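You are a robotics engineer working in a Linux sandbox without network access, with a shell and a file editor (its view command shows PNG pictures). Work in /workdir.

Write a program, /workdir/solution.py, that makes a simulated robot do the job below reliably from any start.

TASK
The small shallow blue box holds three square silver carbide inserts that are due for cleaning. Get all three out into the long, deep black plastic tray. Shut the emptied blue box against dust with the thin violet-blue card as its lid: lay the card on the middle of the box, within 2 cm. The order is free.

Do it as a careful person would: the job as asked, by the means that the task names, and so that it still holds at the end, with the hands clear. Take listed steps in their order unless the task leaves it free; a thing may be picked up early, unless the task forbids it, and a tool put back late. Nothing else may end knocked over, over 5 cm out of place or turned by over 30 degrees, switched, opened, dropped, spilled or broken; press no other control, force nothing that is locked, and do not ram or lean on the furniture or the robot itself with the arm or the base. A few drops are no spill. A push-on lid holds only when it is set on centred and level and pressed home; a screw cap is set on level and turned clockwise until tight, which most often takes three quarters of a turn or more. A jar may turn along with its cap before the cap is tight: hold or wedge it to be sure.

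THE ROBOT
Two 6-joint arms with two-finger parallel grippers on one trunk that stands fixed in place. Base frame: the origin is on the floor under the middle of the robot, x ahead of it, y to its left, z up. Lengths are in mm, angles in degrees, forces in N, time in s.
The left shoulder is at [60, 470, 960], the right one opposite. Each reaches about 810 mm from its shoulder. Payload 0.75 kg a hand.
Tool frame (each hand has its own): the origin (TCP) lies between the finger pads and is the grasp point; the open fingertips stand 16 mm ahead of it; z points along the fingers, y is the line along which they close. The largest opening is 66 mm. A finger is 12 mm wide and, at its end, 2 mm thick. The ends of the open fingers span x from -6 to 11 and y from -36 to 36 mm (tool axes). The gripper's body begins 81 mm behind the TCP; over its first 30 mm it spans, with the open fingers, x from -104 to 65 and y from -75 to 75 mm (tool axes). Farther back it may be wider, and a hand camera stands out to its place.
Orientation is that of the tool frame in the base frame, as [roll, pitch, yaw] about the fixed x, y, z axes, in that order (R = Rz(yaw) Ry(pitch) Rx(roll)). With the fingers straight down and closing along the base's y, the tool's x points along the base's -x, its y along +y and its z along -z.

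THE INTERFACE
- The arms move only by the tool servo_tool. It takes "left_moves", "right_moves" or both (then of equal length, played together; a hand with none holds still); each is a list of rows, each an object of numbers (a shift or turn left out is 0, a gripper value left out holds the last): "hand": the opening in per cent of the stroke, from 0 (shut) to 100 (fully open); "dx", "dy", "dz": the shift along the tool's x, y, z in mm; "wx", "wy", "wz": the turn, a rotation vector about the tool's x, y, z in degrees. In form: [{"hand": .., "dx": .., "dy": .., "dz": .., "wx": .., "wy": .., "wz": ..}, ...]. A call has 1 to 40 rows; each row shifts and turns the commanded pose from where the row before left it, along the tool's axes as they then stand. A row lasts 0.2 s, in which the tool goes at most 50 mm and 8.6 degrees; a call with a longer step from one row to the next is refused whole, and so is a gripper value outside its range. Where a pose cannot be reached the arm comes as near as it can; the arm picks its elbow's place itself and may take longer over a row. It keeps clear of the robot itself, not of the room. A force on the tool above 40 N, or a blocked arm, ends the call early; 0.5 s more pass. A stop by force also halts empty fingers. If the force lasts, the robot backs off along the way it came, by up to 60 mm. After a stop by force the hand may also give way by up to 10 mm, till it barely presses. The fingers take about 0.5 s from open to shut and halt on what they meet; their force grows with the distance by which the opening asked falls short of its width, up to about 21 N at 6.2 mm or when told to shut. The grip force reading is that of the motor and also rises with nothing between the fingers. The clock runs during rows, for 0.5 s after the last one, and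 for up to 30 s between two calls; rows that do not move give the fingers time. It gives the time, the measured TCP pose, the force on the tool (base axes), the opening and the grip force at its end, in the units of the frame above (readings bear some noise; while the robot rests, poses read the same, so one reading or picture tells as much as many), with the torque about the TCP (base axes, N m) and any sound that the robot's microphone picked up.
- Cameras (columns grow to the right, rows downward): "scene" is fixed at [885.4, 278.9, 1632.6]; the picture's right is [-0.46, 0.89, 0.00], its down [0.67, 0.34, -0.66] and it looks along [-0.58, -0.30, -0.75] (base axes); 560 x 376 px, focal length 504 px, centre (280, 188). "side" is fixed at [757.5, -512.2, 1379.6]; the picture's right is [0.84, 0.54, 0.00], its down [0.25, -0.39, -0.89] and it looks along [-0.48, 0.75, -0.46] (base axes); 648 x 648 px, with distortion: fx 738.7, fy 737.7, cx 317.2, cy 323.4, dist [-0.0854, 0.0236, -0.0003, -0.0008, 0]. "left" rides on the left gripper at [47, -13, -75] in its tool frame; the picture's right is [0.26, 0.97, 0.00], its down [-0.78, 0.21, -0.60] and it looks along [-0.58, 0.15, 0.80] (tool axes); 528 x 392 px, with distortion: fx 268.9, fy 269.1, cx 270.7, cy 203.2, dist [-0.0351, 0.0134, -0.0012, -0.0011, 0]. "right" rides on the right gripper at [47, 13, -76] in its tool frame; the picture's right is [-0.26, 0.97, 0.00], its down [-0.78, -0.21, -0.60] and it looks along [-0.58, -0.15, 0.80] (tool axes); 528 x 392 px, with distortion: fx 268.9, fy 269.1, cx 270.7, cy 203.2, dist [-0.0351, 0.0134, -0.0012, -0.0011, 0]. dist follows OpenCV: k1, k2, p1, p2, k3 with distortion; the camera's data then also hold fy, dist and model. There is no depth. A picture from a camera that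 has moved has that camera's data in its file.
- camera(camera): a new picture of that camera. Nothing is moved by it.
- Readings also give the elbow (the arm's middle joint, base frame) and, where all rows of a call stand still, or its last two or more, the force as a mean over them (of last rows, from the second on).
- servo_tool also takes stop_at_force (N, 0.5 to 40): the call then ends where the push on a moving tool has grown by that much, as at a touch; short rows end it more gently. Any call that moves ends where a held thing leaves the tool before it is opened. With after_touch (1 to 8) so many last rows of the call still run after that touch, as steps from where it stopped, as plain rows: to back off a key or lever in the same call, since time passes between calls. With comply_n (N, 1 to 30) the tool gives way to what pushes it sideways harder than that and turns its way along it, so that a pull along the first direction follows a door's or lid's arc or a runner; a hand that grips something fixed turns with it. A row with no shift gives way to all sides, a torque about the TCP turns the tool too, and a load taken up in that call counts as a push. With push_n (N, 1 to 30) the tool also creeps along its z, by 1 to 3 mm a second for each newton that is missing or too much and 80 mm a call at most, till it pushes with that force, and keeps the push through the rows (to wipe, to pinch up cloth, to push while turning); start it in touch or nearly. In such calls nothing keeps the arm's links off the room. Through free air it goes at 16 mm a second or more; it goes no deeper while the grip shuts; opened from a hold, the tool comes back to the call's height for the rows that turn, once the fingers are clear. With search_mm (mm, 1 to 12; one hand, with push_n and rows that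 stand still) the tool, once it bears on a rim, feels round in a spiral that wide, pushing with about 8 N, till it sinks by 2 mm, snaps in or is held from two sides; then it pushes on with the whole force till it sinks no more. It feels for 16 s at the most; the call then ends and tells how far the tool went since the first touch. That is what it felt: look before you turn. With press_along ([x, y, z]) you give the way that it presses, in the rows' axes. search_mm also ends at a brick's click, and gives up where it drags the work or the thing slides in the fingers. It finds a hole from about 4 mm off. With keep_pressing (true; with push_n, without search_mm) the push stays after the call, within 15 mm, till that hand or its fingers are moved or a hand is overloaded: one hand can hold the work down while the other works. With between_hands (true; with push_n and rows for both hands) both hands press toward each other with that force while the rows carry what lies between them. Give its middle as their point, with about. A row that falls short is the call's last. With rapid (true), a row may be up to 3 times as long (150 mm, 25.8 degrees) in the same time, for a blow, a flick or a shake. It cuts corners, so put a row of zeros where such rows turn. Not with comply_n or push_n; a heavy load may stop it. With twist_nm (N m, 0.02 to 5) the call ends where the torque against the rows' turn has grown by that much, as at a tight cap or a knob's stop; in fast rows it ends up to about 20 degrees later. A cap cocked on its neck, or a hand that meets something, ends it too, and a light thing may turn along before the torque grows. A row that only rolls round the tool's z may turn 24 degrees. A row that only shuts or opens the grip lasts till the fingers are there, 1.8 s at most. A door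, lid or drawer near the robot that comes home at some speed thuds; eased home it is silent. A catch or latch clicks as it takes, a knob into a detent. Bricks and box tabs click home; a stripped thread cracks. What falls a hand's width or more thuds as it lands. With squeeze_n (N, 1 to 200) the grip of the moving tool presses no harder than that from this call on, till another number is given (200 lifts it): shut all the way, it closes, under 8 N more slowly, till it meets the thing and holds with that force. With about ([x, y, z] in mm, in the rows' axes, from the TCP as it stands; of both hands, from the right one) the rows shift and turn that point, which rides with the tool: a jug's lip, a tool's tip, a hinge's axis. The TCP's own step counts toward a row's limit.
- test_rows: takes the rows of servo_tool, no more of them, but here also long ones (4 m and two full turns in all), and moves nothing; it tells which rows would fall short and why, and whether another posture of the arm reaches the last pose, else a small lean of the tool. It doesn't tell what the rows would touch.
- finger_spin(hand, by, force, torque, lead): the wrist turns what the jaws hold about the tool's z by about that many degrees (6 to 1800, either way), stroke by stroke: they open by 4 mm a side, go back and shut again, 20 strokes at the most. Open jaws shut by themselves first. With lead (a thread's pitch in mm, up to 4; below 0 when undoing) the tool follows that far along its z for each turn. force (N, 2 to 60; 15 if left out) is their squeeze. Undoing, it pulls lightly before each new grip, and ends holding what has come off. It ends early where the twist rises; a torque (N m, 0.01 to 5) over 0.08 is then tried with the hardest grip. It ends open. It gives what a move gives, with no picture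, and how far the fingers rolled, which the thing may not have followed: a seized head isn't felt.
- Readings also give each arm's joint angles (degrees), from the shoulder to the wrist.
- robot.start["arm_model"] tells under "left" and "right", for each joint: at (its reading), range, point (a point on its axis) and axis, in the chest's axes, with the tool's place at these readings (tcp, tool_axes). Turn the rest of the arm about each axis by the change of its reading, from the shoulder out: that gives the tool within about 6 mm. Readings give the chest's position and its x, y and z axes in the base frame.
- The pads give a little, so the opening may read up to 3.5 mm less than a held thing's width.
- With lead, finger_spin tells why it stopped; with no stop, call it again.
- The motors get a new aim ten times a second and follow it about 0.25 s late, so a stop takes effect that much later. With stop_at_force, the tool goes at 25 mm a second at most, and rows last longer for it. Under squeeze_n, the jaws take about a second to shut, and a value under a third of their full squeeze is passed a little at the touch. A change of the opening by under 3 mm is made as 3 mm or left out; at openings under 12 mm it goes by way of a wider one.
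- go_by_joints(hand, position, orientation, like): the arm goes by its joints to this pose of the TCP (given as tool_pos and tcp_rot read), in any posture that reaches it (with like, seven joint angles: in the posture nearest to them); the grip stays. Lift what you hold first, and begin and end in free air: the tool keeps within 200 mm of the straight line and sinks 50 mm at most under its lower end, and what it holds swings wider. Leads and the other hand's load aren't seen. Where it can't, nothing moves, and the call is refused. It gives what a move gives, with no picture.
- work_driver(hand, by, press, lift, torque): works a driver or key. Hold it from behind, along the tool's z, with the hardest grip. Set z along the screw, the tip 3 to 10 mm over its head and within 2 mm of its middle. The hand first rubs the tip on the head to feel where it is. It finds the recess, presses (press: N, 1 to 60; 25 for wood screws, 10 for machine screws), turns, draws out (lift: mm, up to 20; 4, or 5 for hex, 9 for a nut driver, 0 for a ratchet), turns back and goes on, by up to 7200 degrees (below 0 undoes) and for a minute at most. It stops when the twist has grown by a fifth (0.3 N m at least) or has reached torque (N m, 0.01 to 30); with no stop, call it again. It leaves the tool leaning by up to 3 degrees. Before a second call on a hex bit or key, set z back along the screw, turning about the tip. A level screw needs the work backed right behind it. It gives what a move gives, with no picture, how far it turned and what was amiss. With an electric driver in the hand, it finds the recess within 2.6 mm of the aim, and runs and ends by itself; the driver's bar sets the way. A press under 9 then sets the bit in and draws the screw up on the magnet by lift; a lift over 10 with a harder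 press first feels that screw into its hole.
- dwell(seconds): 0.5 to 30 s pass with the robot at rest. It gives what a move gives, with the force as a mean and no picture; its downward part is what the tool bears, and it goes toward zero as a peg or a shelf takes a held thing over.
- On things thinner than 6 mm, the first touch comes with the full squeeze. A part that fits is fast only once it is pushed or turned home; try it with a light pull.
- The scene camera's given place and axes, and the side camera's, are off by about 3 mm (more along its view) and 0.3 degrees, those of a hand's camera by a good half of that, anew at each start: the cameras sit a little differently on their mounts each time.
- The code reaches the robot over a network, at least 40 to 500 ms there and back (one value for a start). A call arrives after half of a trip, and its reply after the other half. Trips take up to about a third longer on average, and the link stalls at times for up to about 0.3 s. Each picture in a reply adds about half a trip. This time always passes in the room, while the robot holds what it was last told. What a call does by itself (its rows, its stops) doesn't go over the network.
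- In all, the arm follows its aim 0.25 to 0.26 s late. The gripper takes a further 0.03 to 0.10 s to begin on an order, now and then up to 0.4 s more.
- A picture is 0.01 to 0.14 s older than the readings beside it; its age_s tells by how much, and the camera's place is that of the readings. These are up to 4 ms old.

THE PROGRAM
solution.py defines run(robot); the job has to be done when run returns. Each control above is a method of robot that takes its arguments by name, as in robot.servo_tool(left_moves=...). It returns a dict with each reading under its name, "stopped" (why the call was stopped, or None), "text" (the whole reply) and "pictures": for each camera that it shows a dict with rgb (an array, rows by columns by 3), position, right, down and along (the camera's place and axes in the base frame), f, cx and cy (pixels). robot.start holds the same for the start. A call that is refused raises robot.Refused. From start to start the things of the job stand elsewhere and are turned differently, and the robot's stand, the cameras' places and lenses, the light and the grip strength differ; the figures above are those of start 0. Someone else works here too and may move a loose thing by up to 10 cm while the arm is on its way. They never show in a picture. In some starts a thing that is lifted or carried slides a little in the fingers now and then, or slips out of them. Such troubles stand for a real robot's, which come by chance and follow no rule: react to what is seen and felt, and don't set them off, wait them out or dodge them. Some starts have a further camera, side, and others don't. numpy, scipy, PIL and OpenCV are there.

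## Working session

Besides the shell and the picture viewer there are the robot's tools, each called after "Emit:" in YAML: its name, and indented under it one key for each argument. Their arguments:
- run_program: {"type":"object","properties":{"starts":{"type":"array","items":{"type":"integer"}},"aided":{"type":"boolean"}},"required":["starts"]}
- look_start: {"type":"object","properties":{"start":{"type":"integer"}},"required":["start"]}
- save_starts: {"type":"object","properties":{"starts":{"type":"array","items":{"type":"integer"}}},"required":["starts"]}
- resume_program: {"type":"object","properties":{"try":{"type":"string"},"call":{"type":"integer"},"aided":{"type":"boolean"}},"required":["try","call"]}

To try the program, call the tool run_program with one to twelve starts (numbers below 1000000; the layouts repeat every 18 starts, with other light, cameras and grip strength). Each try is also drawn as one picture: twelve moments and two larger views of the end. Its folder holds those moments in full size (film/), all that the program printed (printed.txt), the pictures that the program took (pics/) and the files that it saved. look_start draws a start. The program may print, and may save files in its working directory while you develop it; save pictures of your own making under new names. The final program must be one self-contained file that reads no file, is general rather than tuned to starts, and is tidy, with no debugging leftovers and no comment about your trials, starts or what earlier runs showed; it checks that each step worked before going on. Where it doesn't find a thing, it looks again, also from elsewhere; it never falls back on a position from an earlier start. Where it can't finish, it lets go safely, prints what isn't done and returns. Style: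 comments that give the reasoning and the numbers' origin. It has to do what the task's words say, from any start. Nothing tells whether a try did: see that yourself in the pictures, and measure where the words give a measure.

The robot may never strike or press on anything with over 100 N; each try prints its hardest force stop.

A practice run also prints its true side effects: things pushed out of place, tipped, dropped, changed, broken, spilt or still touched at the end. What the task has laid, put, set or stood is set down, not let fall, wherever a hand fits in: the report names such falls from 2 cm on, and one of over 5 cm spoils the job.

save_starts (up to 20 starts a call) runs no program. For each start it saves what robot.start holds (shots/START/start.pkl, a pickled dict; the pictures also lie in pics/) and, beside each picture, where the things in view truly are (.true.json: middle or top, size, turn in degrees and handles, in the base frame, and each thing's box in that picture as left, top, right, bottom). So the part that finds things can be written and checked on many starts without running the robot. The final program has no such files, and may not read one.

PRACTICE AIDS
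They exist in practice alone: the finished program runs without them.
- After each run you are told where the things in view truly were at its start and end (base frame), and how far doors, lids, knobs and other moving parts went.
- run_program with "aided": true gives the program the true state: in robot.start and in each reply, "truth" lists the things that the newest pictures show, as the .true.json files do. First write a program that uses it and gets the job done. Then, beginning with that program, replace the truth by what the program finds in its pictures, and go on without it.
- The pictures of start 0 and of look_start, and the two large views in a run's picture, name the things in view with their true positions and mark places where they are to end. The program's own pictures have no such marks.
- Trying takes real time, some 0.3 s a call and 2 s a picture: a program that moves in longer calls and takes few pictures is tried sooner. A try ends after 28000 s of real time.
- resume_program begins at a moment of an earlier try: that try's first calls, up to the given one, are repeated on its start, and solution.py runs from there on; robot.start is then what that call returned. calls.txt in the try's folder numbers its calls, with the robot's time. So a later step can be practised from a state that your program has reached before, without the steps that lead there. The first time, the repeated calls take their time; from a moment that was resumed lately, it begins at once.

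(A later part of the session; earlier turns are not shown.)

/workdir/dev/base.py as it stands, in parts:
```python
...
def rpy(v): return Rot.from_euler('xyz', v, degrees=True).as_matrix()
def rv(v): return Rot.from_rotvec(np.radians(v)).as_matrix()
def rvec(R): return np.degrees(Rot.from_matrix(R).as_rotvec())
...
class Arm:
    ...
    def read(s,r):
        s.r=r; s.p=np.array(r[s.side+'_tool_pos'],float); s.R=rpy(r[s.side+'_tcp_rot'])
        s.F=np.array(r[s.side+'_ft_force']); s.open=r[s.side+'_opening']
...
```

Emit:
run_program:
  starts: [1]
  aided: true

```text
start 1: the program ran to its end; ended at 44 s after 47 calls; force stops 0; side effects: none; picture: runs/002_start1/film.png
truly, at the start (base frame, mm): carbide insert middle [340.0, 6.0, 885.0], turned -90.0 degrees; green wet grinder trough middle [460.0, 30.0, 914.0], turned 0.0 degrees; carbide insert middle [345.0, 45.0, 885.0], turned -90.0 degrees; carbide insert middle [340.0, 30.0, 885.0], turned -90.0 degrees; diamond hone card middle [415.0, 254.0, 882.0], turned -90.0 degrees; insert tray middle [340.0, 30.0, 888.0], turned -90.0 degrees; beech blank middle [374.0, -230.0, 900.0], turned -85.0 degrees; wax tin lid middle [504.0, -250.0, 916.0], turned -90.0 degrees; wax tin middle [504.0, -250.0, 899.0], turned -90.0 degrees; polishing block middle [584.0, 140.0, 896.0], turned -5.0 degrees; sanding block middle [584.0, -150.0, 895.0], turned -5.0 degrees; walnut panel middle [609.0, 10.0, 889.0], turned -90.0 degrees; worn carbide insert middle [579.0, 470.0, 954.0], turned -108.0 degrees; star wrench middle [690.0, 260.0, 889.0], turned -90.0 degrees; helical cutterhead middle [579.0, 480.0, 923.0], turned -90.0 degrees
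truly, at the end (base frame, mm): carbide insert middle [340.0, 6.0, 885.0], turned -90.0 degrees; green wet grinder trough middle [460.0, 30.0, 914.0], turned 0.0 degrees; carbide insert middle [345.0, 45.0, 885.0], turned -90.0 degrees; carbide insert middle [340.0, 30.0, 885.0], turned -90.0 degrees; diamond hone card middle [415.0, 254.0, 882.0], turned -90.0 degrees; insert tray middle [340.0, 30.0, 888.0], turned -90.0 degrees; beech blank middle [374.0, -230.0, 900.0], turned -85.0 degrees; polishing block middle [584.0, 140.0, 896.0], turned -5.0 degrees; walnut panel middle [609.0, 10.0, 889.0], turned -90.0 degrees; sanding block middle [584.0, -150.0, 895.0], turned -5.0 degrees; wax tin lid middle [504.0, -250.0, 916.0], turned -90.0 degrees; wax tin middle [504.0, -250.0, 899.0], turned -90.0 degrees; star wrench middle [690.0, 260.0, 889.0], turned -90.0 degrees; beeswax puck middle [614.0, -270.0, 891.0], turned -90.0 degrees

t 23.4 cmd [337.   34.5 940. ] err [ -0.1   1.  -11.2] rot [ 1.2  0.8 -0.1] F [  6.7 -10.9   1.1] op 25.8 0.1 q [54.1, 26.7, 0.0, 78.5, 9.6, 64.4, -39.3] None []
t 24.2 cmd [337.  33. 940.] err [  0.    2.5 -11.1] rot [ 1.2  0.8 -0.1] F [ 0.7  0.1 -3.9] op 25.8 0.0 q [54.1, 26.7, 0.0, 78.5, 9.6, 64.4, -39.3] None []
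t 25.1 cmd [337.   31.5 940. ] err [  0.    3.8 -10.7] rot [ 1.2  0.8 -0.1] F [-3.1  6.  -4.9] op 25.8 0.0 q [54.1, 26.7, 0.0, 78.4, 9.6, 64.4, -39.3] None []
t 26.0 cmd [337.  30. 940.] err [ 1.   2.3 -6.4] rot [ 0.6  0.5 -0. ] F [-5.9  8.6 -5.2] op 25.8 0.0 q [54.2, 26.6, 0.0, 77.7, 9.6, 64.5, -39.1] None []
t 26.8 cmd [337.   30.  941.5] err [ 0.9  2.  -7.2] rot [ 0.7  0.5 -0. ] F [-5.2  7.8 -6. ] op 25.8 0.0 q [54.3, 26.6, 0.0, 77.6, 9.6, 64.7, -39.0] None []
t 27.7 cmd [337.  30. 943.] err [ 0.7  2.  -8.3] rot [ 0.7  0.6 -0.1] F [-4.9  7.7 -4.8] op 25.8 0.0 q [54.3, 26.6, 0.0, 77.4, 9.6, 64.9, -39.0] None []
t 28.5 cmd [337.   30.  944.5] err [ 0.6  2.1 -9.5] rot [ 0.8  0.6 -0.1] F [-4.9  7.6 -4.5] op 25.8 0.1 q [54.3, 26.6, 0.0, 77.4, 9.6, 65.0, -39.0] None []
t 29.4 cmd [337.  30. 946.] err [  0.2   2.3 -10.1] rot [ 0.8  0.7 -0.1] F [-4.5  7.  -5.2] op 25.8 0.0 q [54.3, 26.6, 0.0, 77.2, 9.6, 65.2, -38.9] None []
t 30.2 cmd [337.   30.  944.5] err [ 0.2  2.2 -8.3] rot [ 0.8  0.6 -0.1] F [-1.   1.2 -2.6] op 25.8 0.0 q [54.3, 26.6, 0.0, 77.2, 9.6, 65.3, -38.9] None []
t 31.1 cmd [337.  30. 943.] err [ 0.3  1.9 -6.6] rot [ 0.7  0.6 -0.1] F [ 2.8 -1.   1.4] op 25.8 0.0 q [54.3, 26.6, 0.0, 77.2, 9.6, 65.2, -38.9] None []
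t 32.0 cmd [337.   30.  941.5] err [ 0.7  1.4 -4.9] rot [ 0.6  0.5 -0. ] F [ 1.2 -1.7  0.7] op 25.8 0.0 q [54.3, 26.6, 0.0, 77.2, 9.6, 65.1, -38.9] None []
t 32.8 cmd [337.  30. 940.] err [ 1.   1.  -3.4] rot [ 0.5  0.4 -0. ] F [ 3.4 -4.8  2.6] op 25.8 0.0 q [54.3, 26.6, 0.0, 77.2, 9.6, 64.9, -38.9] None []
t 34.1 cmd [ 340.   30. 1000.] err [ -0.5  -0.2 -21.9] rot [ 1.6  1.1 -0.3] F [ 0.3 -1.4 -7.8] op 0.0 25.8 q [54.3, 26.4, 0.0, 69.2, 9.0, 74.3, -37.5] None []
t 38.2 cmd [ 340.   30. 1000.] err [0.  0.4 1.7] rot [ 0.2 -0.2 -0.1] F [-13.5  20.6  -8.5] op 66.0 0.1 q [57.6, 35.6, 0.0, 48.2, -0.3, 96.3, 57.5] None []
t 42.0 cmd [ 340.   30. 1000.] err [  1.1  -1.5 -15.5] rot [ 1.7  1.1 -0.3] F [ 14.  -19.6   3.8] op 66.0 0.0 q [54.2, 26.8, 0.0, 67.5, 8.9, 75.6, 142.6] None []
t 43.5 cmd [340.  30. 940.] err [ 0.9 -0.5  3. ] rot [ 0.3 -0.1  0.2] F [ 3.1 -4.8  4.3] op 25.8 0.0 q [54.3, 26.5, 0.0, 76.2, 9.3, 65.4, 141.5] None []
```

```bash
cd /workdir; ls runs/002_start1 runs/002_start1/*/; head -c 7000 runs/002_start1/printed.txt; head -5 runs/002_start1/calls.txt
```

```text
runs/002_start1:
calls.txt
film
film.png
log.pkl
pics
printed.txt
solution.py

runs/002_start1/film/:
00_0s.png
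01_7s.png
02_8s.png
03_14s.png
04_19s.png
05_24s.png
06_24s.png
07_29s.png
08_38s.png
09_43s.png
10_44s.png
11_44s.png

runs/002_start1/pics/:
000_left.json
000_left.png
000_right.json
000_right.png
000_scene.json
000_scene.png
000_side.json
000_side.png
004_left.json
004_left.png
007_left.json
007_left.png
009_left.json
009_left.png
010_scene.json
010_scene.png
011_side.json
011_side.png
013_left.json
013_left.png
045_left.json
045_left.png
049_left.json
049_left.png
052_left.json
052_left.png
053_scene.json
053_scene.png
054_side.json
054_side.png
t 0.8 cmd [ 286.4  208.9 1136.3] err [0.  0.1 0. ] rot [0. 0. 0.] F [ 1.3 -0.9  0.6] op 66.0 0.0 q [49.1, -0.5, 0.0, 75.9, 0.0, 105.1, 49.0] None []
t: 0.8
left_tool_pos: [286.4, 209.0, 1136.3]
left_tcp_rot: [179.6, -0.3, 179.9]
left_ft_force: [1.3, -0.9, 0.6]
left_mean force: [0.75, -0.6, 1.1]
left_wrist_torque: [0.03, 0.14, -0.04]
left_opening: 66.0
left_grip_force: 0.0
left_joint angles: [49.1, -0.5, 0.0, 75.9, 0.0, 105.1, 49.0]
left_elbow: [97.1, 426.8, 1260.1]
right_tool_pos: [281.3, -74.3, 1132.9]
right_tcp_rot: [-179.3, -0.3, -180.0]
right_ft_force: [8.3, 13.9, 12.4]
right_mean force: [7.06, 11.88, 10.69]
right_wrist_torque: [-0.34, 0.28, 0.01]
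right_opening: 66.0
right_grip_force: 0.1
right_joint angles: [60.8, 26.0, 0.0, 38.5, -0.1, 116.2, 60.8]
right_elbow: [149.9, -307.9, 1203.9]
left joints allow a turn about the tool's z of: [220.0, -120.0]
chest position: [0.0, -0.2, 960.1]
chest axes: [[1.0, 0.0, 0.0], [0.0, 1.0, 0.0], [0.0, 0.0, 1.0]]
['stopped', 'text', 't', 'left_tool_pos', 'left_tcp_rot', 'left_ft_force', 'left_mean force', 'left_wrist_torque', 'left_opening', 'left_grip_force', 'left_joint angles', 'left_elbow', 'right_tool_pos', 'right_tcp_rot', 'right_ft_force', 'right_mean force', 'right_wrist_torque', 'right_opening', 'right_grip_force', 'right_joint angles', 'right_elbow', "left joints allow a turn about the tool's z of", 'chest position', 'chest axes', 'truth', 'pictures']
t 1.7 cmd [ 286.4  208.9 1136.3] err [0.  0.1 0. ] rot [0. 0. 0.] F [ 1.5 -1.6  0.5] op 66.0 0.0 q [49.1, -0.5, 0.0, 75.9, 0.0, 105.1, 49.0] None []
t 2.5 cmd [ 286.4  208.9 1136.3] err [0.  0.1 0. ] rot [0. 0. 0.] F [ 1.  -0.4  0.8] op 66.0 0.1 q [49.1, -0.5, 0.0, 75.9, 0.0, 105.1, 49.0] None []
taken
['stopped', 'text', 'taken', 'truth', 'pictures']
t 6.6 cmd [ 340.   40. 1050.] err [-1.5  3.4  2.1] rot [ 0.5 -0.1  0.5] F [-11.2  15.5  -6.1] op 66.0 0.0 q [53.6, 22.5, 0.0, 61.6, 8.4, 84.2, -36.0] None []
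t 8.1 cmd [340.  30. 980.] err [1.8 1.1 7.5] rot [-0.2 -0.5  0.3] F [ 1.4 -0.5  5.5] op 66.0 0.0 q [54.1, 24.5, 0.0, 70.9, 8.7, 72.1, -37.4] None []
t 10.3 cmd [340.  30. 940.] err [ 1.1 -0.6  6.3] rot [-0.3 -0.3 -0.1] F [ 0.3 -1.5  6.5] op 25.8 0.1 q [54.2, 26.1, 0.0, 76.2, 9.5, 65.4, -39.1] None []
t 11.4 cmd [341.5  30.  940. ] err [0.2 0.1 4.2] rot [-0.1 -0.2 -0.1] F [-5.8  6.   1.4] op 25.8 0.1 q [54.1, 26.3, 0.0, 76.3, 9.5, 65.4, -39.2] None []
t 12.3 cmd [343.  30. 940.] err [0.1 1.1 2.4] rot [-0.  -0.1 -0.1] F [-7.1  9.   0.2] op 25.8 0.0 q [53.9, 26.5, 0.0, 76.3, 9.6, 65.4, -39.4] None []
t 13.1 cmd [344.5  30.  940. ] err [-0.5  1.5  1.4] rot [ 0.1 -0.  -0.1] F [-11.4  13.5  -2.3] op 25.8 0.0 q [53.8, 26.7, 0.0, 76.2, 9.6, 65.4, -39.4] None []
t 14.0 cmd [346.  30. 940.] err [-1.   1.8  1.3] rot [ 0.1 -0.  -0. ] F [-10.9  13.3  -3. ] op 25.8 0.0 q [53.7, 26.7, 0.0, 76.2, 9.6, 65.4, -39.5] None []
t 14.8 cmd [344.5  30.  940. ] err [0.6 1.7 1.4] rot [ 0.1 -0.  -0. ] F [-5.4  7.9 -0.1] op 25.8 0.0 q [53.6, 26.7, 0.0, 76.2, 9.6, 65.4, -39.5] None []
t 15.7 cmd [343.  30. 940.] err [2.1 1.6 1.4] rot [ 0.1 -0.  -0. ] F [-3.2  6.9  1.4] op 25.8 0.0 q [53.7, 26.7, 0.0, 76.1, 9.6, 65.4, -39.5] None []
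t 16.6 cmd [341.5  30.  940. ] err [1.9 0.8 0.9] rot [ 0.1 -0.  -0.1] F [ 5.7 -4.8  4.2] op 25.8 0.1 q [53.8, 26.7, 0.0, 76.2, 9.6, 65.3, -39.4] None []
t 17.4 cmd [340.  30. 940.] err [ 2.  -0.1  0.1] rot [ 0.1 -0.  -0.1] F [ 4.8 -3.8  5.8] op 25.8 0.0 q [54.0, 26.7, 0.0, 76.3, 9.6, 65.2, -39.3] None []
t 18.3 cmd [338.5  30.  940. ] err [ 2.2  0.  -1. ] rot [ 0.2  0.2 -0.2] F [ 5.9 -6.2  4.7] op 25.8 0.0 q [54.1, 26.7, 0.0, 76.6, 9.6, 65.1, -39.2] None []
t 19.1 cmd [337.  30. 940.] err [ 2.3  0.3 -2.7] rot [ 0.4  0.3 -0.1] F [ 6.6 -7.2  3.2] op 25.8 0.1 q [54.3, 26.7, 0.0, 76.9, 9.6, 64.9, -39.1] None []
t 20.0 cmd [337.   31.5 940. ] err [ 1.3 -0.3 -4.9] rot [ 0.6  0.4 -0.1] F [ 7.9 -8.5  3.6] op 25.8 0.0 q [54.3, 26.7, 0.0, 77.3, 9.6, 64.8, -39.1] None []
t 20.8 cmd [337.  33. 940.] err [ 0.6 -0.5 -7.3] rot [ 0.8  0.6 -0.1] F [  8.8 -11.4   3.6] op 25.8 0.0 q [54.3, 26.7, 0.0, 77.7, 9.6, 64.6, -39.1] None []
t 21.7 cmd [337.   34.5 940. ] err [ 0.6 -1.8 -7.4] rot [ 0.8  0.6 -0.2] F [  7.9 -11.3   2. ] op 25.8 0.1 q [54.3, 26.7, 0.0, 77.8, 9.6, 64.6, -39.1] None []
t 22.5 cmd [337.  36. 940.] err [ -0.1  -0.6 -11.2] rot [ 1.2  0.9 -0.1] F [ 10.  -15.    0.4] op 25.8 0.1 q [54.1, 26.7, 0.0, 78.4, 9.6, 64.5, -39.3] None []
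t 23.4 cmd [337.   34.5 940. ] err [ -0.1   1.  -11.2] rot [ 1.2  0.8 -0.1] F [  6.7 -10.9   1.1] op 25.8 0.1 q [54.1, 26.7, 0.0, 78.5, 9.6, 64.4, -39.3] None []
t 24.2 cmd [337.  33. 940.] err [  0.    2.5 -11.1] rot [ 1.2  0.8 -0.1] F [ 0.7  0.1 -3.9] op 25.8 0.0 q [54.1, 26.7, 0.0, 78.5, 9.6, 64.4, -39.3] None []
t 25.1 cmd [337.   31.5 940. ] err [  0.    3.8 -10.7] rot [ 1.2  0.8 -0.1] F [-3.1  6.  -4.9] op 25.8 0.0 q [54.1, 26.7, 0.0, 78.4, 9.6, 64.4, -39.3] None []
t 26.0 cmd [337.  30. 940.] err [ 1.   2.3 -6.4] rot [ 0.6  0.5 -0. ] F [-5.9  8.6 -5.2] op 25.8 0.0 q [54.2, 26.6, 0.0, 77.7, 9.6, 64.5, -39.1] None []
t 26.8 cmd [337.   30.  941.5] err [ 0.9  2.  -7.2] rot [ 0.7  0.5 -0. ] F [-5.2  7.8 -6. ] op 25.8 0.0 q [54.3, 26.6, 0.0, 77.6, 9.6, 64.7, -39.0] None []
t 27.7 cmd [337.  30. 943.] err [ 0.7  2.  -8.3] rot [ 0.7  0.6 -0.1] F [-4.9  7.7 -4.8] op 25.8 0.0 q [54.3, 26.6, 0.0, 77.4, 9.6, 64.9, -39.0] None []
t 28.5 cmd [337.   30.  944.5] err [ 0.6  2.1 -9.5] rot [ 0.8  0.6 -0.1] F [-4.9  7.6 -4.5] op 25.8 0.1 q [54.3, 26.6, 0.0, 77.4, 9.6, 65.0, -39.0] None []
t 29.4 cmd [337.  30. 946.] err [  0.2   2.3 -10.1] rot [ 0.8  0.7 -0.1] F [-4.5  7.  -5.2] op 25.8 0.0 q [54.3, 26.6, 0.0, 77.2, 9.6, 65.2, -38.9] None []
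t 30.2 cmd [337.   30.  944.5] err [ 0.2  2.2 -8.3] rot [ 0.8  0.6 -0.1] F [-1.   1.2 -2.6] op 25.8 0.0 q [54.3, 26.6, 0.0, 77.2, 9.6, 65.3, -38.9] None []
t 31.1 cmd [337.  30. 943.] err [ 0.3  1.9 -6.6] rot [ 0.7  0.6 -0.1] F [ 2.8 -1.   1.4] op 25.8 0.0 q [54.3, 26.6, 0.0, 77.2, 9.6, 65.2, -38.9] None []
t 32.0 cmd [337.   30.  941.5] err [ 0.7  1.4 -4.9] rot [ 0.6  0.5 -0. ] F [ 1.2 -1.7  0.7] op 25.8 0.0 q [54.3, 26.6, 0.0, 77.2, 9.6, 65.1, -38.9] None []
t 32.8 cmd [337.  30. 940.] err [ 1.   1.  -3.4] rot [ 0.5  0.4 -0. ] F [ 3.4 -4.8  2.6] op 25.8 0.0 q [54.3, 26.6, 0.0, 77.2, 9.6, 64.9, -38.9] None []
t 34.1 cmd [ 340.   30. 1000.] err [ -0.5  -0.2 -21.9] rot [ 1.6  1.1 -0.3] F [ 0.3 -1.4 -7.8] op 0.0 25.8 q [54.3, 26.4, 0.0, 69.2, 9.0, 74.3, -37.5] None []
t 38.2 cmd [ 340.   30. 1000.] err [0.  0.4 1.7] rot [ 0.2 -0.2 -0.1] F [-13.5  20.6  -8.5] op 66.0 0.1 q [57.6, 35.6, 0.0, 48.2, -0.3, 96.3, 57.5] None []
t 42.0 cmd [ 340.   30. 1000.] err [  1.1  -1.5 -15.5] rot [ 1.7  1.1 -0.3] F [ 14.  -19.6   3.8] op 66.0 0.0 q [54.2, 26.8, 0.0, 67.5, 8.9, 75.6, 142.6] None []
t 43.5 cmd [340.  30. 940.] err [ 0.9 -0.5  3. ] rot [ 0.3 -0.1  0.2] F [ 3.1 -4.8  4.3] op 25.8 0.0 q [54.3, 26.5, 0.0, 76.2, 9.3, 65.4, 141.5] None []
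1 0.8 s servo_tool
2 1.7 s servo_tool
3 2.5 s servo_tool
4 2.7 s camera
5 6.6 s servo_tool
```

```bash
cd /workdir; cat > dev/mont.py <<'E'
import sys,cv2,numpy as np
def mont(files,out,cols=3,size=None):
    ims=[cv2.imread(f) if isinstance(f,str) else f for f in files]
    h,w=size or ims[0].shape[:2]
    o=[]
    for f,im in zip(files,ims):
        s=min(h/im.shape[0],w/im.shape[1]); im=cv2.resize(im,None,fx=s,fy=s,interpolation=cv2.INTER_AREA if s<1 else cv2.INTER_CUBIC)
        c=np.zeros((h,w,3),np.uint8); c[:im.shape[0],:im.shape[1]]=im[:h,:w]
        if isinstance(f,str): cv2.putText(c,f.split('/')[-1][:-4],(5,18),0,0.55,(0,255,255),1)
        o.append(c)
    while len(o)%cols: o.append(np.zeros_like(o[0]))
    cv2.imwrite(out,np.vstack([np.hstack(o[i:i+cols]) for i in range(0,len(o),cols)]))
if __name__=='__main__':
    mont(sys.argv[3:],sys.argv[1],int(sys.argv[2]))
E
p=runs/002_start1/pics; python3 dev/mont.py pics/a.png 3 $p/007_left.png $p/009_left.png $p/013_left.png $p/045_left.png $p/049_left.png $p/052_left.png; python3 dev/mont.py pics/b.png 2 $p/011_side.png $p/054_side.png
```

```text
(no output)
```

View /workdir/pics/a.png

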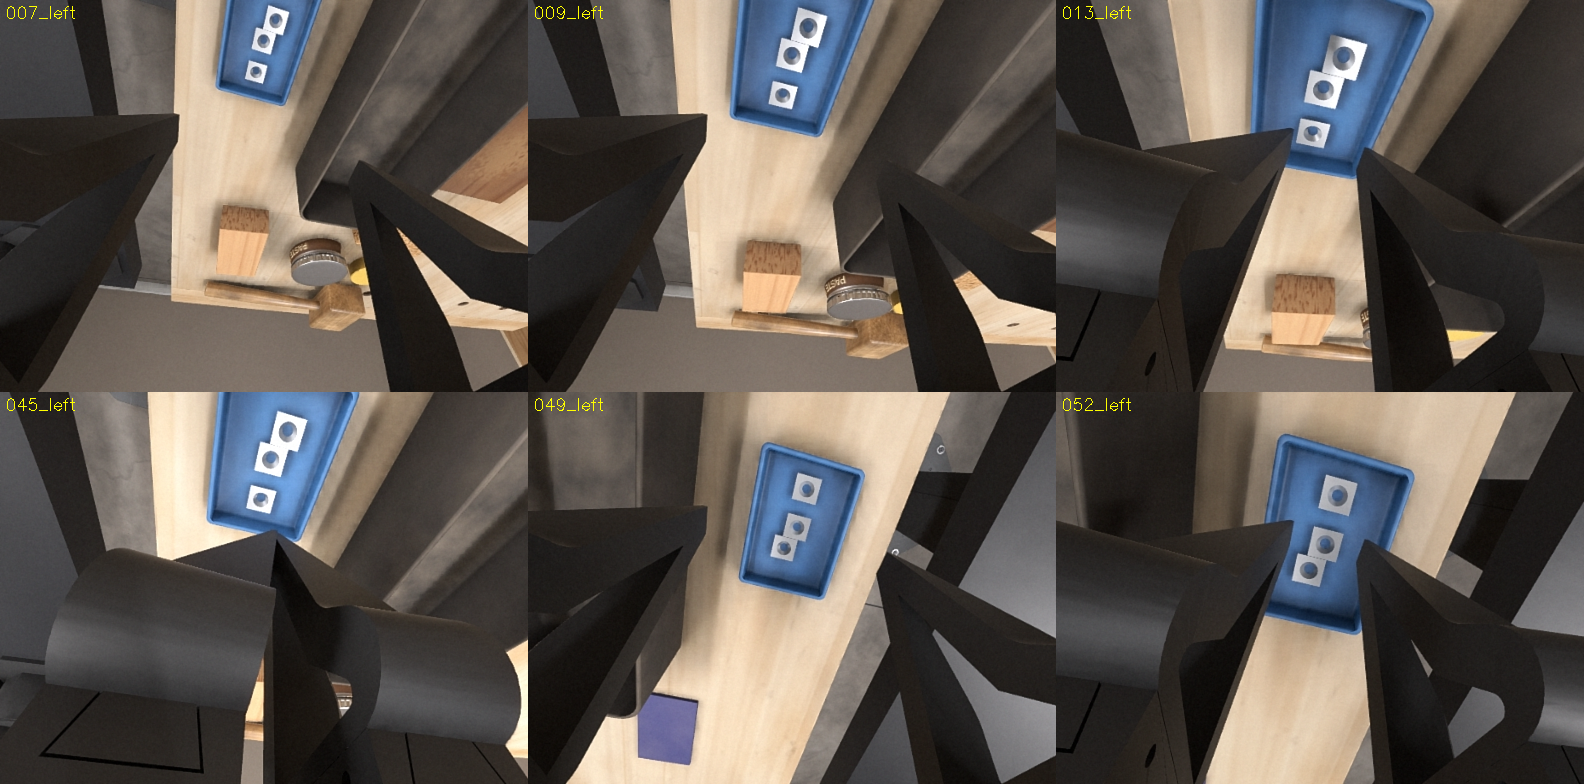

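View /workdir/pics/b.png

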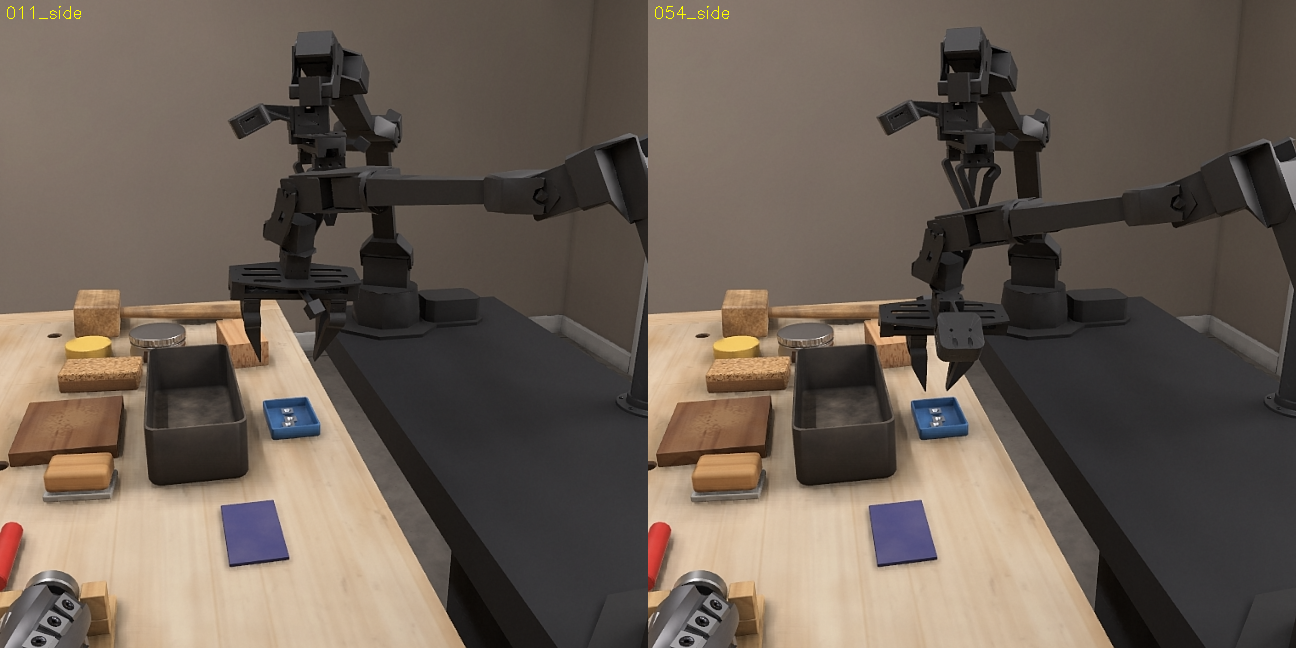

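```bash
cd /workdir; python3 -c "
import cv2,numpy as np
p='runs/002_start1/pics/'
a=cv2.imread(p+'052_left.png')[30:250,180:380]; a=cv2.resize(a,None,fx=4,fy=4,interpolation=cv2.INTER_CUBIC)
b=cv2.imread(p+'054_side.png')[240:460,210:410]; b=(255*(b/255.)**0.6).astype(np.uint8); b=cv2.resize(b,None,fx=4,fy=4,interpolation=cv2.INTER_CUBIC)
cv2.imwrite('pics/a.png',np.hstack([a,b]))
"; cat runs/002_start1/pics/052_left.json
```

```text
{"position": [354.2, 3.5, 1026.8], "right": [-0.9661, -0.2509, 0.0616], "down": [-0.2099, 0.9013, 0.379], "along": [-0.1505, 0.3532, -0.9233], "f": 268.9, "cx": 270.7, "cy": 203.2, "fy": 269.1, "dist": [-0.0351, 0.0134, -0.0012, -0.0011, 0], "model": "radial", "age_s": 0.047}
```

View /workdir/pics/a.png

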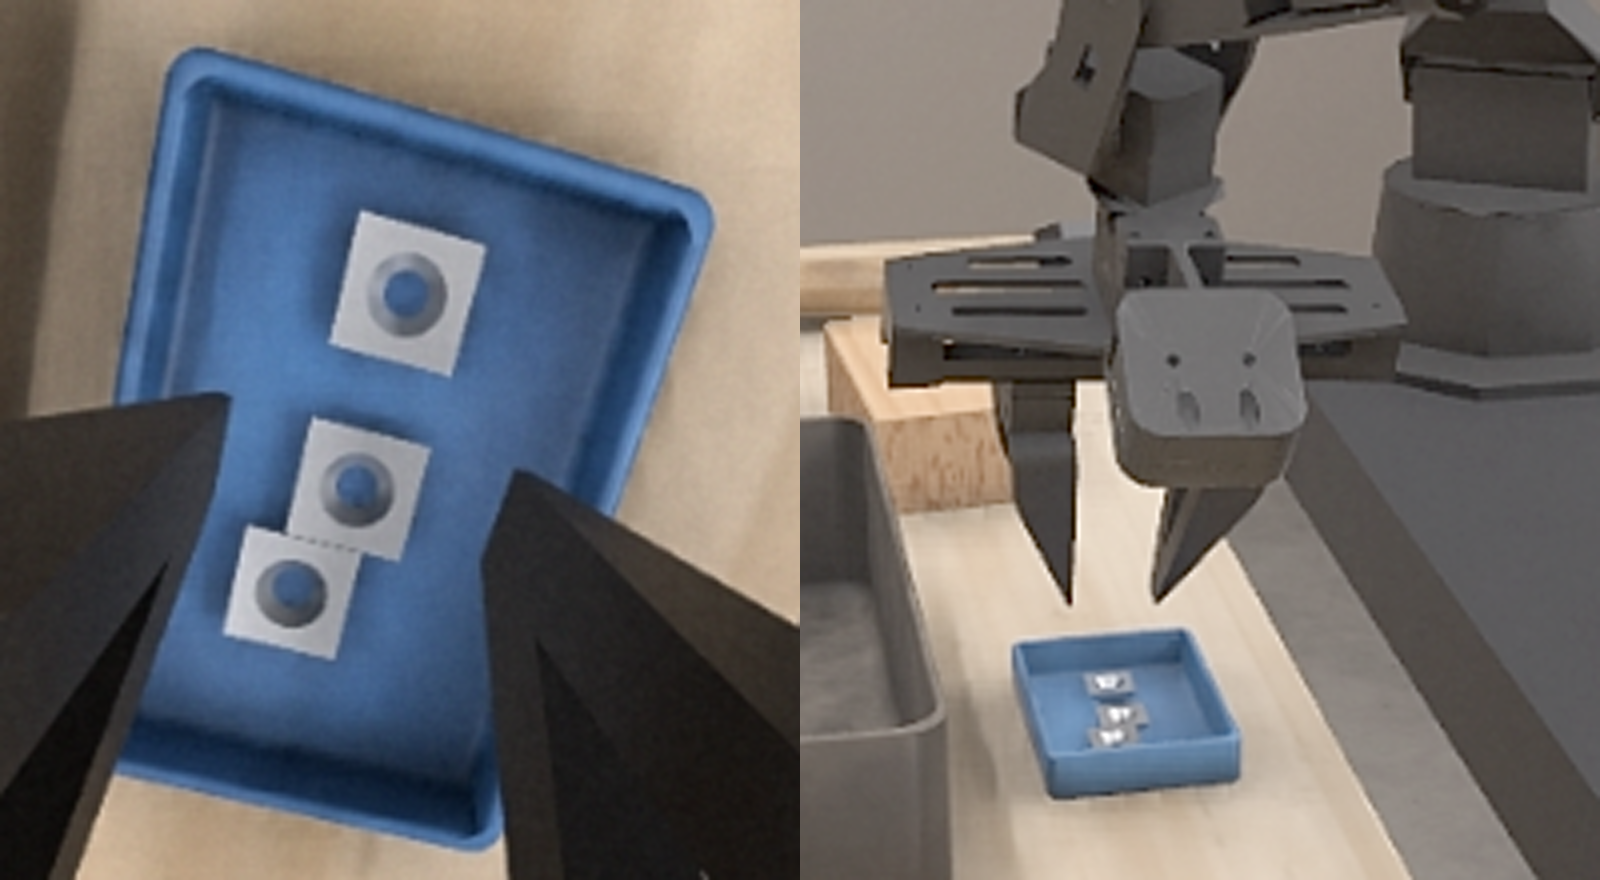

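```bash
cd /workdir; cat > dev/t1.py <<'E'
import sys; sys.path.insert(0,'dev')
from base import *
log=pickle.load(open('runs/002_start1/log.pkl','rb'))
last=None
pics=[]
for n,a,r in log:
    if n in('servo','start'): last=r
    if n=='camera' and a=='left': pics.append((last,r['pictures']['left']))
for r,p in pics:
    R=rpy(r['left_tcp_rot']); t=np.array(r['left_tool_pos'])
    C=np.column_stack([p['right'],p['down'],p['along']])
    print(np.round(R.T@(p['position']-t),2),np.round(rvec(R.T@C),2),r['left_opening'])
r,p=pics[-1]
R=rpy(r['left_tcp_rot']); t=np.array(r['left_tool_pos']); C=np.column_stack([p['right'],p['down'],p['along']])
K=np.array([[p['f'],0,p['cx']],[0,p['fy'],p['cy']],[0,0,1]])
o=R.T@(p['position']-t); Ct=R.T@C
def zz(u,v): return [180+(u+.5)/4-.5,30+(v+.5)/4-.5]
for (u,v),y in [((230,398),-12.9),((216,492),-12.9),((516,470),12.9),((483,556),12.9)]:
    n=cv2.undistortPoints(np.array([[zz(u,v)]]),K,p['dist'])[0,0]; d=Ct@np.array([*n,1])
    print('on y',np.round(o+d*(y-o[1])/d[1],1),'on z=16',np.round(o+d*(16-o[2])/d[2],1))
# PnP by insert corners
px=[(360,210),(487,246),(451,379),(329,343),(314,417),(432,449),(401,561),(284,528),(245,526),(362,556),(334,660),(223,633)]
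P=[]
for cx,cy in [(340,6),(340,30),(345,45)]:
    P+=[(cx+7.5,cy-7.5,886),(cx-7.5,cy-7.5,886),(cx-7.5,cy+7.5,886),(cx+7.5,cy+7.5,886)]
ok,rv_,tv=cv2.solvePnP(np.array(P,float),np.array([zz(*q) for q in px]),K,p['dist'],cv2.Rodrigues(C.T)[0],(-C.T@p['position']).reshape(3,1),True)
Rt=cv2.Rodrigues(rv_)[0].T; pos=-Rt@tv.ravel()
print(pos,p['position'],rvec(Rt@C.T))
print('tcp true',pos-Rt@Ct.T@o,t)
print(log[5][2]['truth'][:2] if 'truth' in log[5][2] else '')
E
python3 dev/t1.py
```

```text
[ 46.07 -12.26 -74.85] [-31.23 -24.    72.44] 66.0
[ 47.71 -10.7  -74.74] [-31.14 -24.04  72.59] 66.0
[ 47.37 -11.73 -74.22] [-31.22 -23.91  72.52] 66.0
[ 47.58 -11.44 -74.97] [-31.15 -23.92  72.53] 25.8
[ 47.19 -11.26 -75.7 ] [-31.14 -23.89  72.5 ] 0.0
[ 46.78 -13.47 -74.71] [-31.09 -24.03  72.45] 66.0
[ 46.46 -13.34 -74.42] [-31.04 -24.03  72.47] 25.8
on y [ 52.9 -12.9 -90.2] on z=16 [  9.6 -15.9  16. ]
on y [ 56.  -12.9 -93.2] on z=16 [  0.4 -15.5  16. ]
on y [ 5.8 12.9 25.1] on z=16 [ 9.6 10.5 16. ]
on y [-4.5 12.9 25.5] on z=16 [ 0.4 10.4 16. ]
[3.43412030e+02 8.92639911e-01 1.01962456e+03] [ 354.2    3.5 1026.8] [ 1.76665529 -4.52081549 -0.16357228]
tcp true [336.80829626  29.50450697 935.88597567] [340.9  29.5 943. ]
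[{'name': 'carbide insert', 'centre': [340.0, 6.0, 885.0], 'size': [15.0, 15.0, 2.0], 'yaw': -90.0, 'tilt': 0, 'foot_top_z': [884.0, 886.0]}, {'name': 'green wet grinder trough', 'centre': [460.0, 30.0, 914.0], 'size': [108.0, 250.0, 69.0], 'yaw': 0.0, 'tilt': 0, 'foot_top_z': [880.0, 949.0]}]
```

```bash
cd /workdir; cat > dev/kin.py <<'E'
class Kin:
    J=[0,1,3,4,5,6]
    def __init__(s,start,side):
        m=start['arm_model'][side]
        ch=np.array(start['chest position'],float); A=np.array(start['chest axes'],float).T
        s.q0=np.array(m['at'])[s.J]; s.range=np.array(m['range'])[s.J]
        s.pt=np.array(m['point'])[s.J]@A.T+ch; ax=np.array(m['axis'])[s.J]@A.T; s.ax=ax/np.linalg.norm(ax,axis=1)[:,None]
        s.p0=A@np.array(m['tcp'])+ch; s.R0=Rot.from_matrix(A@np.array(m['tool_axes']).T).as_matrix()
    def fk(s,q,jac=False):
        R=np.eye(3); t=np.zeros(3); pts=[];axs=[]
        for i in range(6):
            pts.append(R@s.pt[i]+t); axs.append(R@s.ax[i])
            Ri=cv2.Rodrigues(s.ax[i]*np.radians(q[i]-s.q0[i]))[0]
            t=t+R@(s.pt[i]-Ri@s.pt[i]); R=R@Ri
        p=R@s.p0+t; Rt=R@s.R0
        if not jac: return p,Rt
        axs=np.array(axs)
        return p,Rt,np.vstack([np.cross(axs,p-np.array(pts)).T*np.pi/180,axs.T])
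    def ik(s,p,R,q):
        q=np.array(q,float)
        for _ in range(60):
            a,B,J=s.fk(q,True); e=np.r_[p-a,rvec(R@B.T)]
            if np.abs(e).max()<1e-3: break
            d=np.linalg.solve(J.T@J+1e-3*np.eye(6),J.T@e); q+=d*min(1,15/np.abs(d).max())
        return q
E
cat > dev/t2.py <<'E'
import sys; sys.path.insert(0,'dev')
from base import *
exec(open('dev/kin.py').read())
np.set_printoptions(suppress=True,linewidth=200,precision=2)
log=pickle.load(open(sys.argv[1]+'/log.pkl','rb'))
st=log[0][2]; K=Kin(st,'left')
cp=np.array(st['left_tool_pos']); cR=rpy(st['left_tcp_rot'])
for n,a,r in log:
    if n!='servo': continue
    for row in a[0]:
        cp=cp+cR@np.array([row.get(k,0) for k in('dx','dy','dz')]); cR=cR@rv([row.get(k,0) for k in('wx','wy','wz')])
    q=np.array(r['left_joint angles'])[K.J]
    p=np.array(r['left_tool_pos']); R=rpy(r['left_tcp_rot'])
    qm=K.ik(p,R,q); qc=K.ik(cp,cR,q)
    _,_,J=K.fk(q,True)
    tau=(J[:3].T*180/np.pi/1000)@r['left_ft_force']+J[3:].T@r['left_wrist_torque']
    print(qc,qm-qc,'tau',tau,'fk',K.fk(q)[0]-p)
E
python3 dev/t2.py runs/002_start1
```

```text
[ 49.07  -0.53  75.97  -0.01 105.09  48.93] [-0.01 -0.02  0.02 -0.   -0.   -0.01] tau [-0.1   0.18 -0.25  0.02 -0.19 -0.04] fk [-0.04 -0.4   0.17]
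[ 49.07  -0.53  75.97  -0.01 105.09  48.93] [-0.01 -0.02  0.02 -0.   -0.   -0.01] tau [-0.06  0.31 -0.32  0.04 -0.34  0.03] fk [-0.04 -0.4   0.17]
[ 49.07  -0.53  75.97  -0.01 105.09  48.93] [-0.01 -0.02  0.02 -0.   -0.   -0.01] tau [-0.15 -0.01 -0.25 -0.02 -0.09 -0.02] fk [-0.04 -0.4   0.17]
[ 53.48  22.98  61.29   8.88  83.69 -36.6 ] [ 0.1  -0.6   0.45 -0.5   0.4   0.66] tau [ 0.49  1.76  5.59 -0.27  4.4   0.01] fk [-0.06 -0.31 -0.28]
[ 54.2   24.93  71.59   9.15  71.48 -37.84] [-0.11 -0.49 -0.62 -0.37  0.62  0.37] tau [-0.42 -2.49 -1.81 -0.1  -0.13 -0.02] fk [ 0.28 -0.14 -0.18]
[ 54.2   26.38  76.99   9.6   64.72 -39.05] [-0.05 -0.32 -0.66 -0.07  0.59 -0.07] tau [ 0.36 -2.98 -2.12  0.23 -0.1  -0.02] fk [-0.22 -0.42  0.36]
[ 54.05  26.56  76.71   9.63  64.85 -39.18] [-0.   -0.3  -0.32 -0.1   0.43 -0.06] tau [ 0.86 -0.49  1.77  0.09  1.67 -0.01] fk [-0.35 -0.22  0.06]
[ 53.91  26.73  76.42   9.65  64.99 -39.31] [-0.06 -0.31  0.04 -0.07  0.23 -0.09] tau [ 0.56  0.25  3.05 -0.11  2.37  0.01] fk [-0.5  -0.38  0.09]
[ 53.76  26.91  76.12   9.67  65.12 -39.44] [-0.04 -0.31  0.21 -0.05  0.19 -0.1 ] tau [ 1.17  1.44  5.26 -0.02  3.46 -0.02] fk [-0.4  -0.6  -0.15]
[ 53.62  27.09  75.83   9.69  65.26 -39.57] [-0.01 -0.42  0.42 -0.07  0.08  0.02] tau [ 1.    1.73  5.31 -0.15  3.33 -0.05] fk [-0.63 -0.41 -0.05]
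[ 53.76  26.91  76.12   9.67  65.12 -39.44] [-0.15 -0.22  0.07 -0.05  0.25 -0.11] tau [ 0.13  0.29  2.58 -0.25  1.93 -0.04] fk [ 0.03  0.19 -0.15]
[ 53.91  26.73  76.42   9.65  64.99 -39.31] [-0.29 -0.02 -0.25 -0.03  0.4  -0.23] tau [-0.52 -0.5   1.56 -0.34  1.48 -0.04] fk [-0.47 -0.57  0.43]
[ 54.05  26.56  76.71   9.63  64.85 -39.18] [-0.22  0.11 -0.38 -0.02  0.39 -0.26] tau [-1.03 -1.91 -2.87 -0.21 -1.18 -0.05] fk [ 0.42 -0.16  0.42]
[ 54.2   26.38  76.99   9.6   64.72 -39.05] [-0.17  0.31 -0.54 -0.03  0.35 -0.22] tau [-0.93 -2.75 -3.08 -0.07 -1.   -0.04] fk [ 0.24 -0.15  0.71]
[ 54.34  26.21  77.28   9.58  64.58 -38.91] [-0.24  0.5  -0.66  0.09  0.49 -0.35] tau [-0.75 -2.22 -3.38 -0.   -1.44 -0.03] fk [0.19 0.11 0.13]
[ 54.49  26.03  77.57   9.56  64.45 -38.78] [-0.25  0.67 -0.64  0.04  0.51 -0.26] tau [-0.83 -1.57 -3.31 -0.04 -1.72 -0.02] fk [-0.31 -0.58  0.22]
[ 54.38  25.79  77.96   9.59  64.31 -38.92] [-0.1   0.9  -0.62 -0.03  0.45 -0.13] tau [-0.98 -1.75 -3.85 -0.05 -1.99 -0.04] fk [-0.17 -0.24  0.18]
[ 54.28  25.55  78.35   9.63  64.18 -39.06] [-0.03  1.14 -0.57 -0.01  0.42 -0.01] tau [-0.66 -1.83 -4.63  0.13 -2.54  0.04] fk [-0.12 -0.55  0.41]
[ 54.17  25.31  78.74   9.66  64.05 -39.2 ] [ 0.05  1.37 -0.91 -0.02  0.54 -0.  ] tau [-0.3  -1.26 -4.21  0.16 -2.62 -0.  ] fk [-0.39 -0.37 -0.07]
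[ 54.07  25.07  79.13   9.7   63.92 -39.34] [ 0.04  1.6  -0.61 -0.02  0.5   0.  ] tau [-0.07 -0.34 -4.61  0.17 -3.1  -0.07] fk [ 0.39 -0.06  0.36]
[ 54.17  25.31  78.74   9.66  64.05 -39.2 ] [-0.04  1.31 -0.13 -0.07  0.27 -0.08] tau [ 0.19 -0.53 -3.4   0.27 -2.08 -0.01] fk [ 0.33 -0.04 -0.15]
[ 54.28  25.55  78.35   9.63  64.18 -39.06] [-0.16  1.07  0.23 -0.04  0.16 -0.23] tau [-0.28  2.15  1.33 -0.23  0.22 -0.03] fk [ 0.23 -0.04 -0.25]
[ 54.38  25.79  77.96   9.59  64.31 -38.92] [-0.25  0.84  0.53 -0.01  0.11 -0.34] tau [-0.27  2.74  3.43 -0.4   1.49 -0.05] fk [ 0.51 -0.23 -0.08]
[ 54.49  26.03  77.57   9.56  64.45 -38.78] [-0.28  0.55  0.25  0.12  0.02 -0.34] tau [ 0.14  2.57  4.12 -0.27  1.84 -0.01] fk [ 0.49 -0.16  0.47]
[ 54.49  25.96  77.39   9.54  64.7  -38.73] [-0.22  0.68  0.19  0.04  0.03 -0.26] tau [ 0.04  2.96  4.09 -0.28  1.66  0.01] fk [-0.34 -0.2   0.22]
[ 54.49  25.89  77.21   9.52  64.94 -38.68] [-0.24  0.74  0.29  0.14 -0.08 -0.35] tau [-0.06  2.31  3.61 -0.24  1.55  0.02] fk [-0.04 -0.43  0.84]
[ 54.49  25.82  77.03   9.5   65.19 -38.64] [-0.21  0.82  0.39  0.08 -0.17 -0.32] tau [-0.    2.17  3.51 -0.25  1.55 -0.01] fk [-0.16 -0.27  0.48]
[ 54.49  25.75  76.84   9.48  65.44 -38.59] [-0.22  0.81  0.53  0.18 -0.23 -0.39] tau [-0.01  2.49  3.52 -0.2   1.42 -0.01] fk [ 0.35 -0.69  0.6 ]
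[ 54.49  25.82  77.03   9.5   65.19 -38.64] [-0.18  0.7   0.35  0.06 -0.02 -0.26] tau [ 0.11  1.4   1.28 -0.02  0.42  0.01] fk [ 0.13 -0.33  0.23]
[ 54.49  25.89  77.21   9.52  64.94 -38.68] [-0.19  0.63  0.15  0.11  0.17 -0.25] tau [-0.91 -0.38 -0.7  -0.15 -0.14  0.04] fk [ 0.25 -0.29  0.1 ]
[ 54.49  25.96  77.39   9.54  64.7  -38.73] [-0.19  0.58 -0.1   0.07  0.32 -0.19] tau [ 0.03 -0.01 -0.38  0.06 -0.02 -0.01] fk [ 0.06 -0.06 -0.04]
[ 54.49  26.03  77.57   9.56  64.45 -38.78] [-0.18  0.52 -0.27  0.03  0.41 -0.13] tau [-0.11 -1.04 -1.97  0.16 -0.79  0.03] fk [ 0.2  -0.18  0.1 ]
[ 54.2   24.57  68.33   8.98  75.05 -37.25] [ 0.07  1.78  1.07  0.01 -0.89 -0.35] tau [ 0.22  3.75  1.97 -0.07 -0.32 -0.  ] fk [-0.12 -0.47  0.65]
[57.51 35.55 48.68  0.03 95.8  57.48] [ 0.08  0.02 -0.35 -0.28  0.4  -0.05] tau [ 0.13  3.05  6.31 -0.02  4.57  0.03] fk [0.14 0.03 0.28]
[ 54.18  24.55  68.37   9.04  74.96 142.72] [ 0.03  2.16 -0.79 -0.11  0.66 -0.13] tau [-0.58 -1.02 -6.1   0.28 -4.47 -0.  ] fk [ 0.45 -0.22 -0.35]
[ 54.18  26.36  77.03   9.67  64.63 140.91] [ 0.07  0.14 -0.87 -0.41  0.85  0.54] tau [ 0.02 -2.   -2.57  0.12 -0.94 -0.01] fk [-0.37 -0.36 -0.13]
```

```bash
cd /workdir; python3 -c "
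import cv2,numpy as np,json
rows=[]
for side,cs in (('left',[(178,118),(355,165)]),('right',[(182,172),(355,125)])):
  for c in cs:
    t=[]
    for s in range(12):
        im=cv2.imread(f'shots/{s}/pics/000_{side}.png')[c[1]-22:c[1]+38,c[0]-22:c[0]+22]
        im=(255*(im/255.)**0.6).astype(np.uint8)
        im=cv2.resize(im,None,fx=3,fy=3,interpolation=cv2.INTER_CUBIC); cv2.drawMarker(im,(66,66),(0,0,255),0,10); t.append(im)
    rows.append(np.hstack(t))
cv2.imwrite('pics/a.png',np.vstack(rows))
for s in range(6): print(open(f'shots/{s}/pics/000_left.json').read()[130:])
"
```

```text
7, -0.8049], "f": 268.9, "cx": 270.7, "cy": 203.2, "fy": 269.1, "dist": [-0.0351, 0.0134, -0.0012, -0.0011, 0], "model": "radial", "age_s": 0.086}
, -0.8037], "f": 268.9, "cx": 270.7, "cy": 203.2, "fy": 269.1, "dist": [-0.0351, 0.0134, -0.0012, -0.0011, 0], "model": "radial", "age_s": 0.049}
, -0.8061], "f": 268.9, "cx": 270.7, "cy": 203.2, "fy": 269.1, "dist": [-0.0351, 0.0134, -0.0012, -0.0011, 0], "model": "radial", "age_s": 0.034}
 -0.8043], "f": 268.9, "cx": 270.7, "cy": 203.2, "fy": 269.1, "dist": [-0.0351, 0.0134, -0.0012, -0.0011, 0], "model": "radial", "age_s": 0.047}
7, -0.8054], "f": 268.9, "cx": 270.7, "cy": 203.2, "fy": 269.1, "dist": [-0.0351, 0.0134, -0.0012, -0.0011, 0], "model": "radial", "age_s": 0.044}
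, -0.8059], "f": 268.9, "cx": 270.7, "cy": 203.2, "fy": 269.1, "dist": [-0.0351, 0.0134, -0.0012, -0.0011, 0], "model": "radial", "age_s": 0.089}
```

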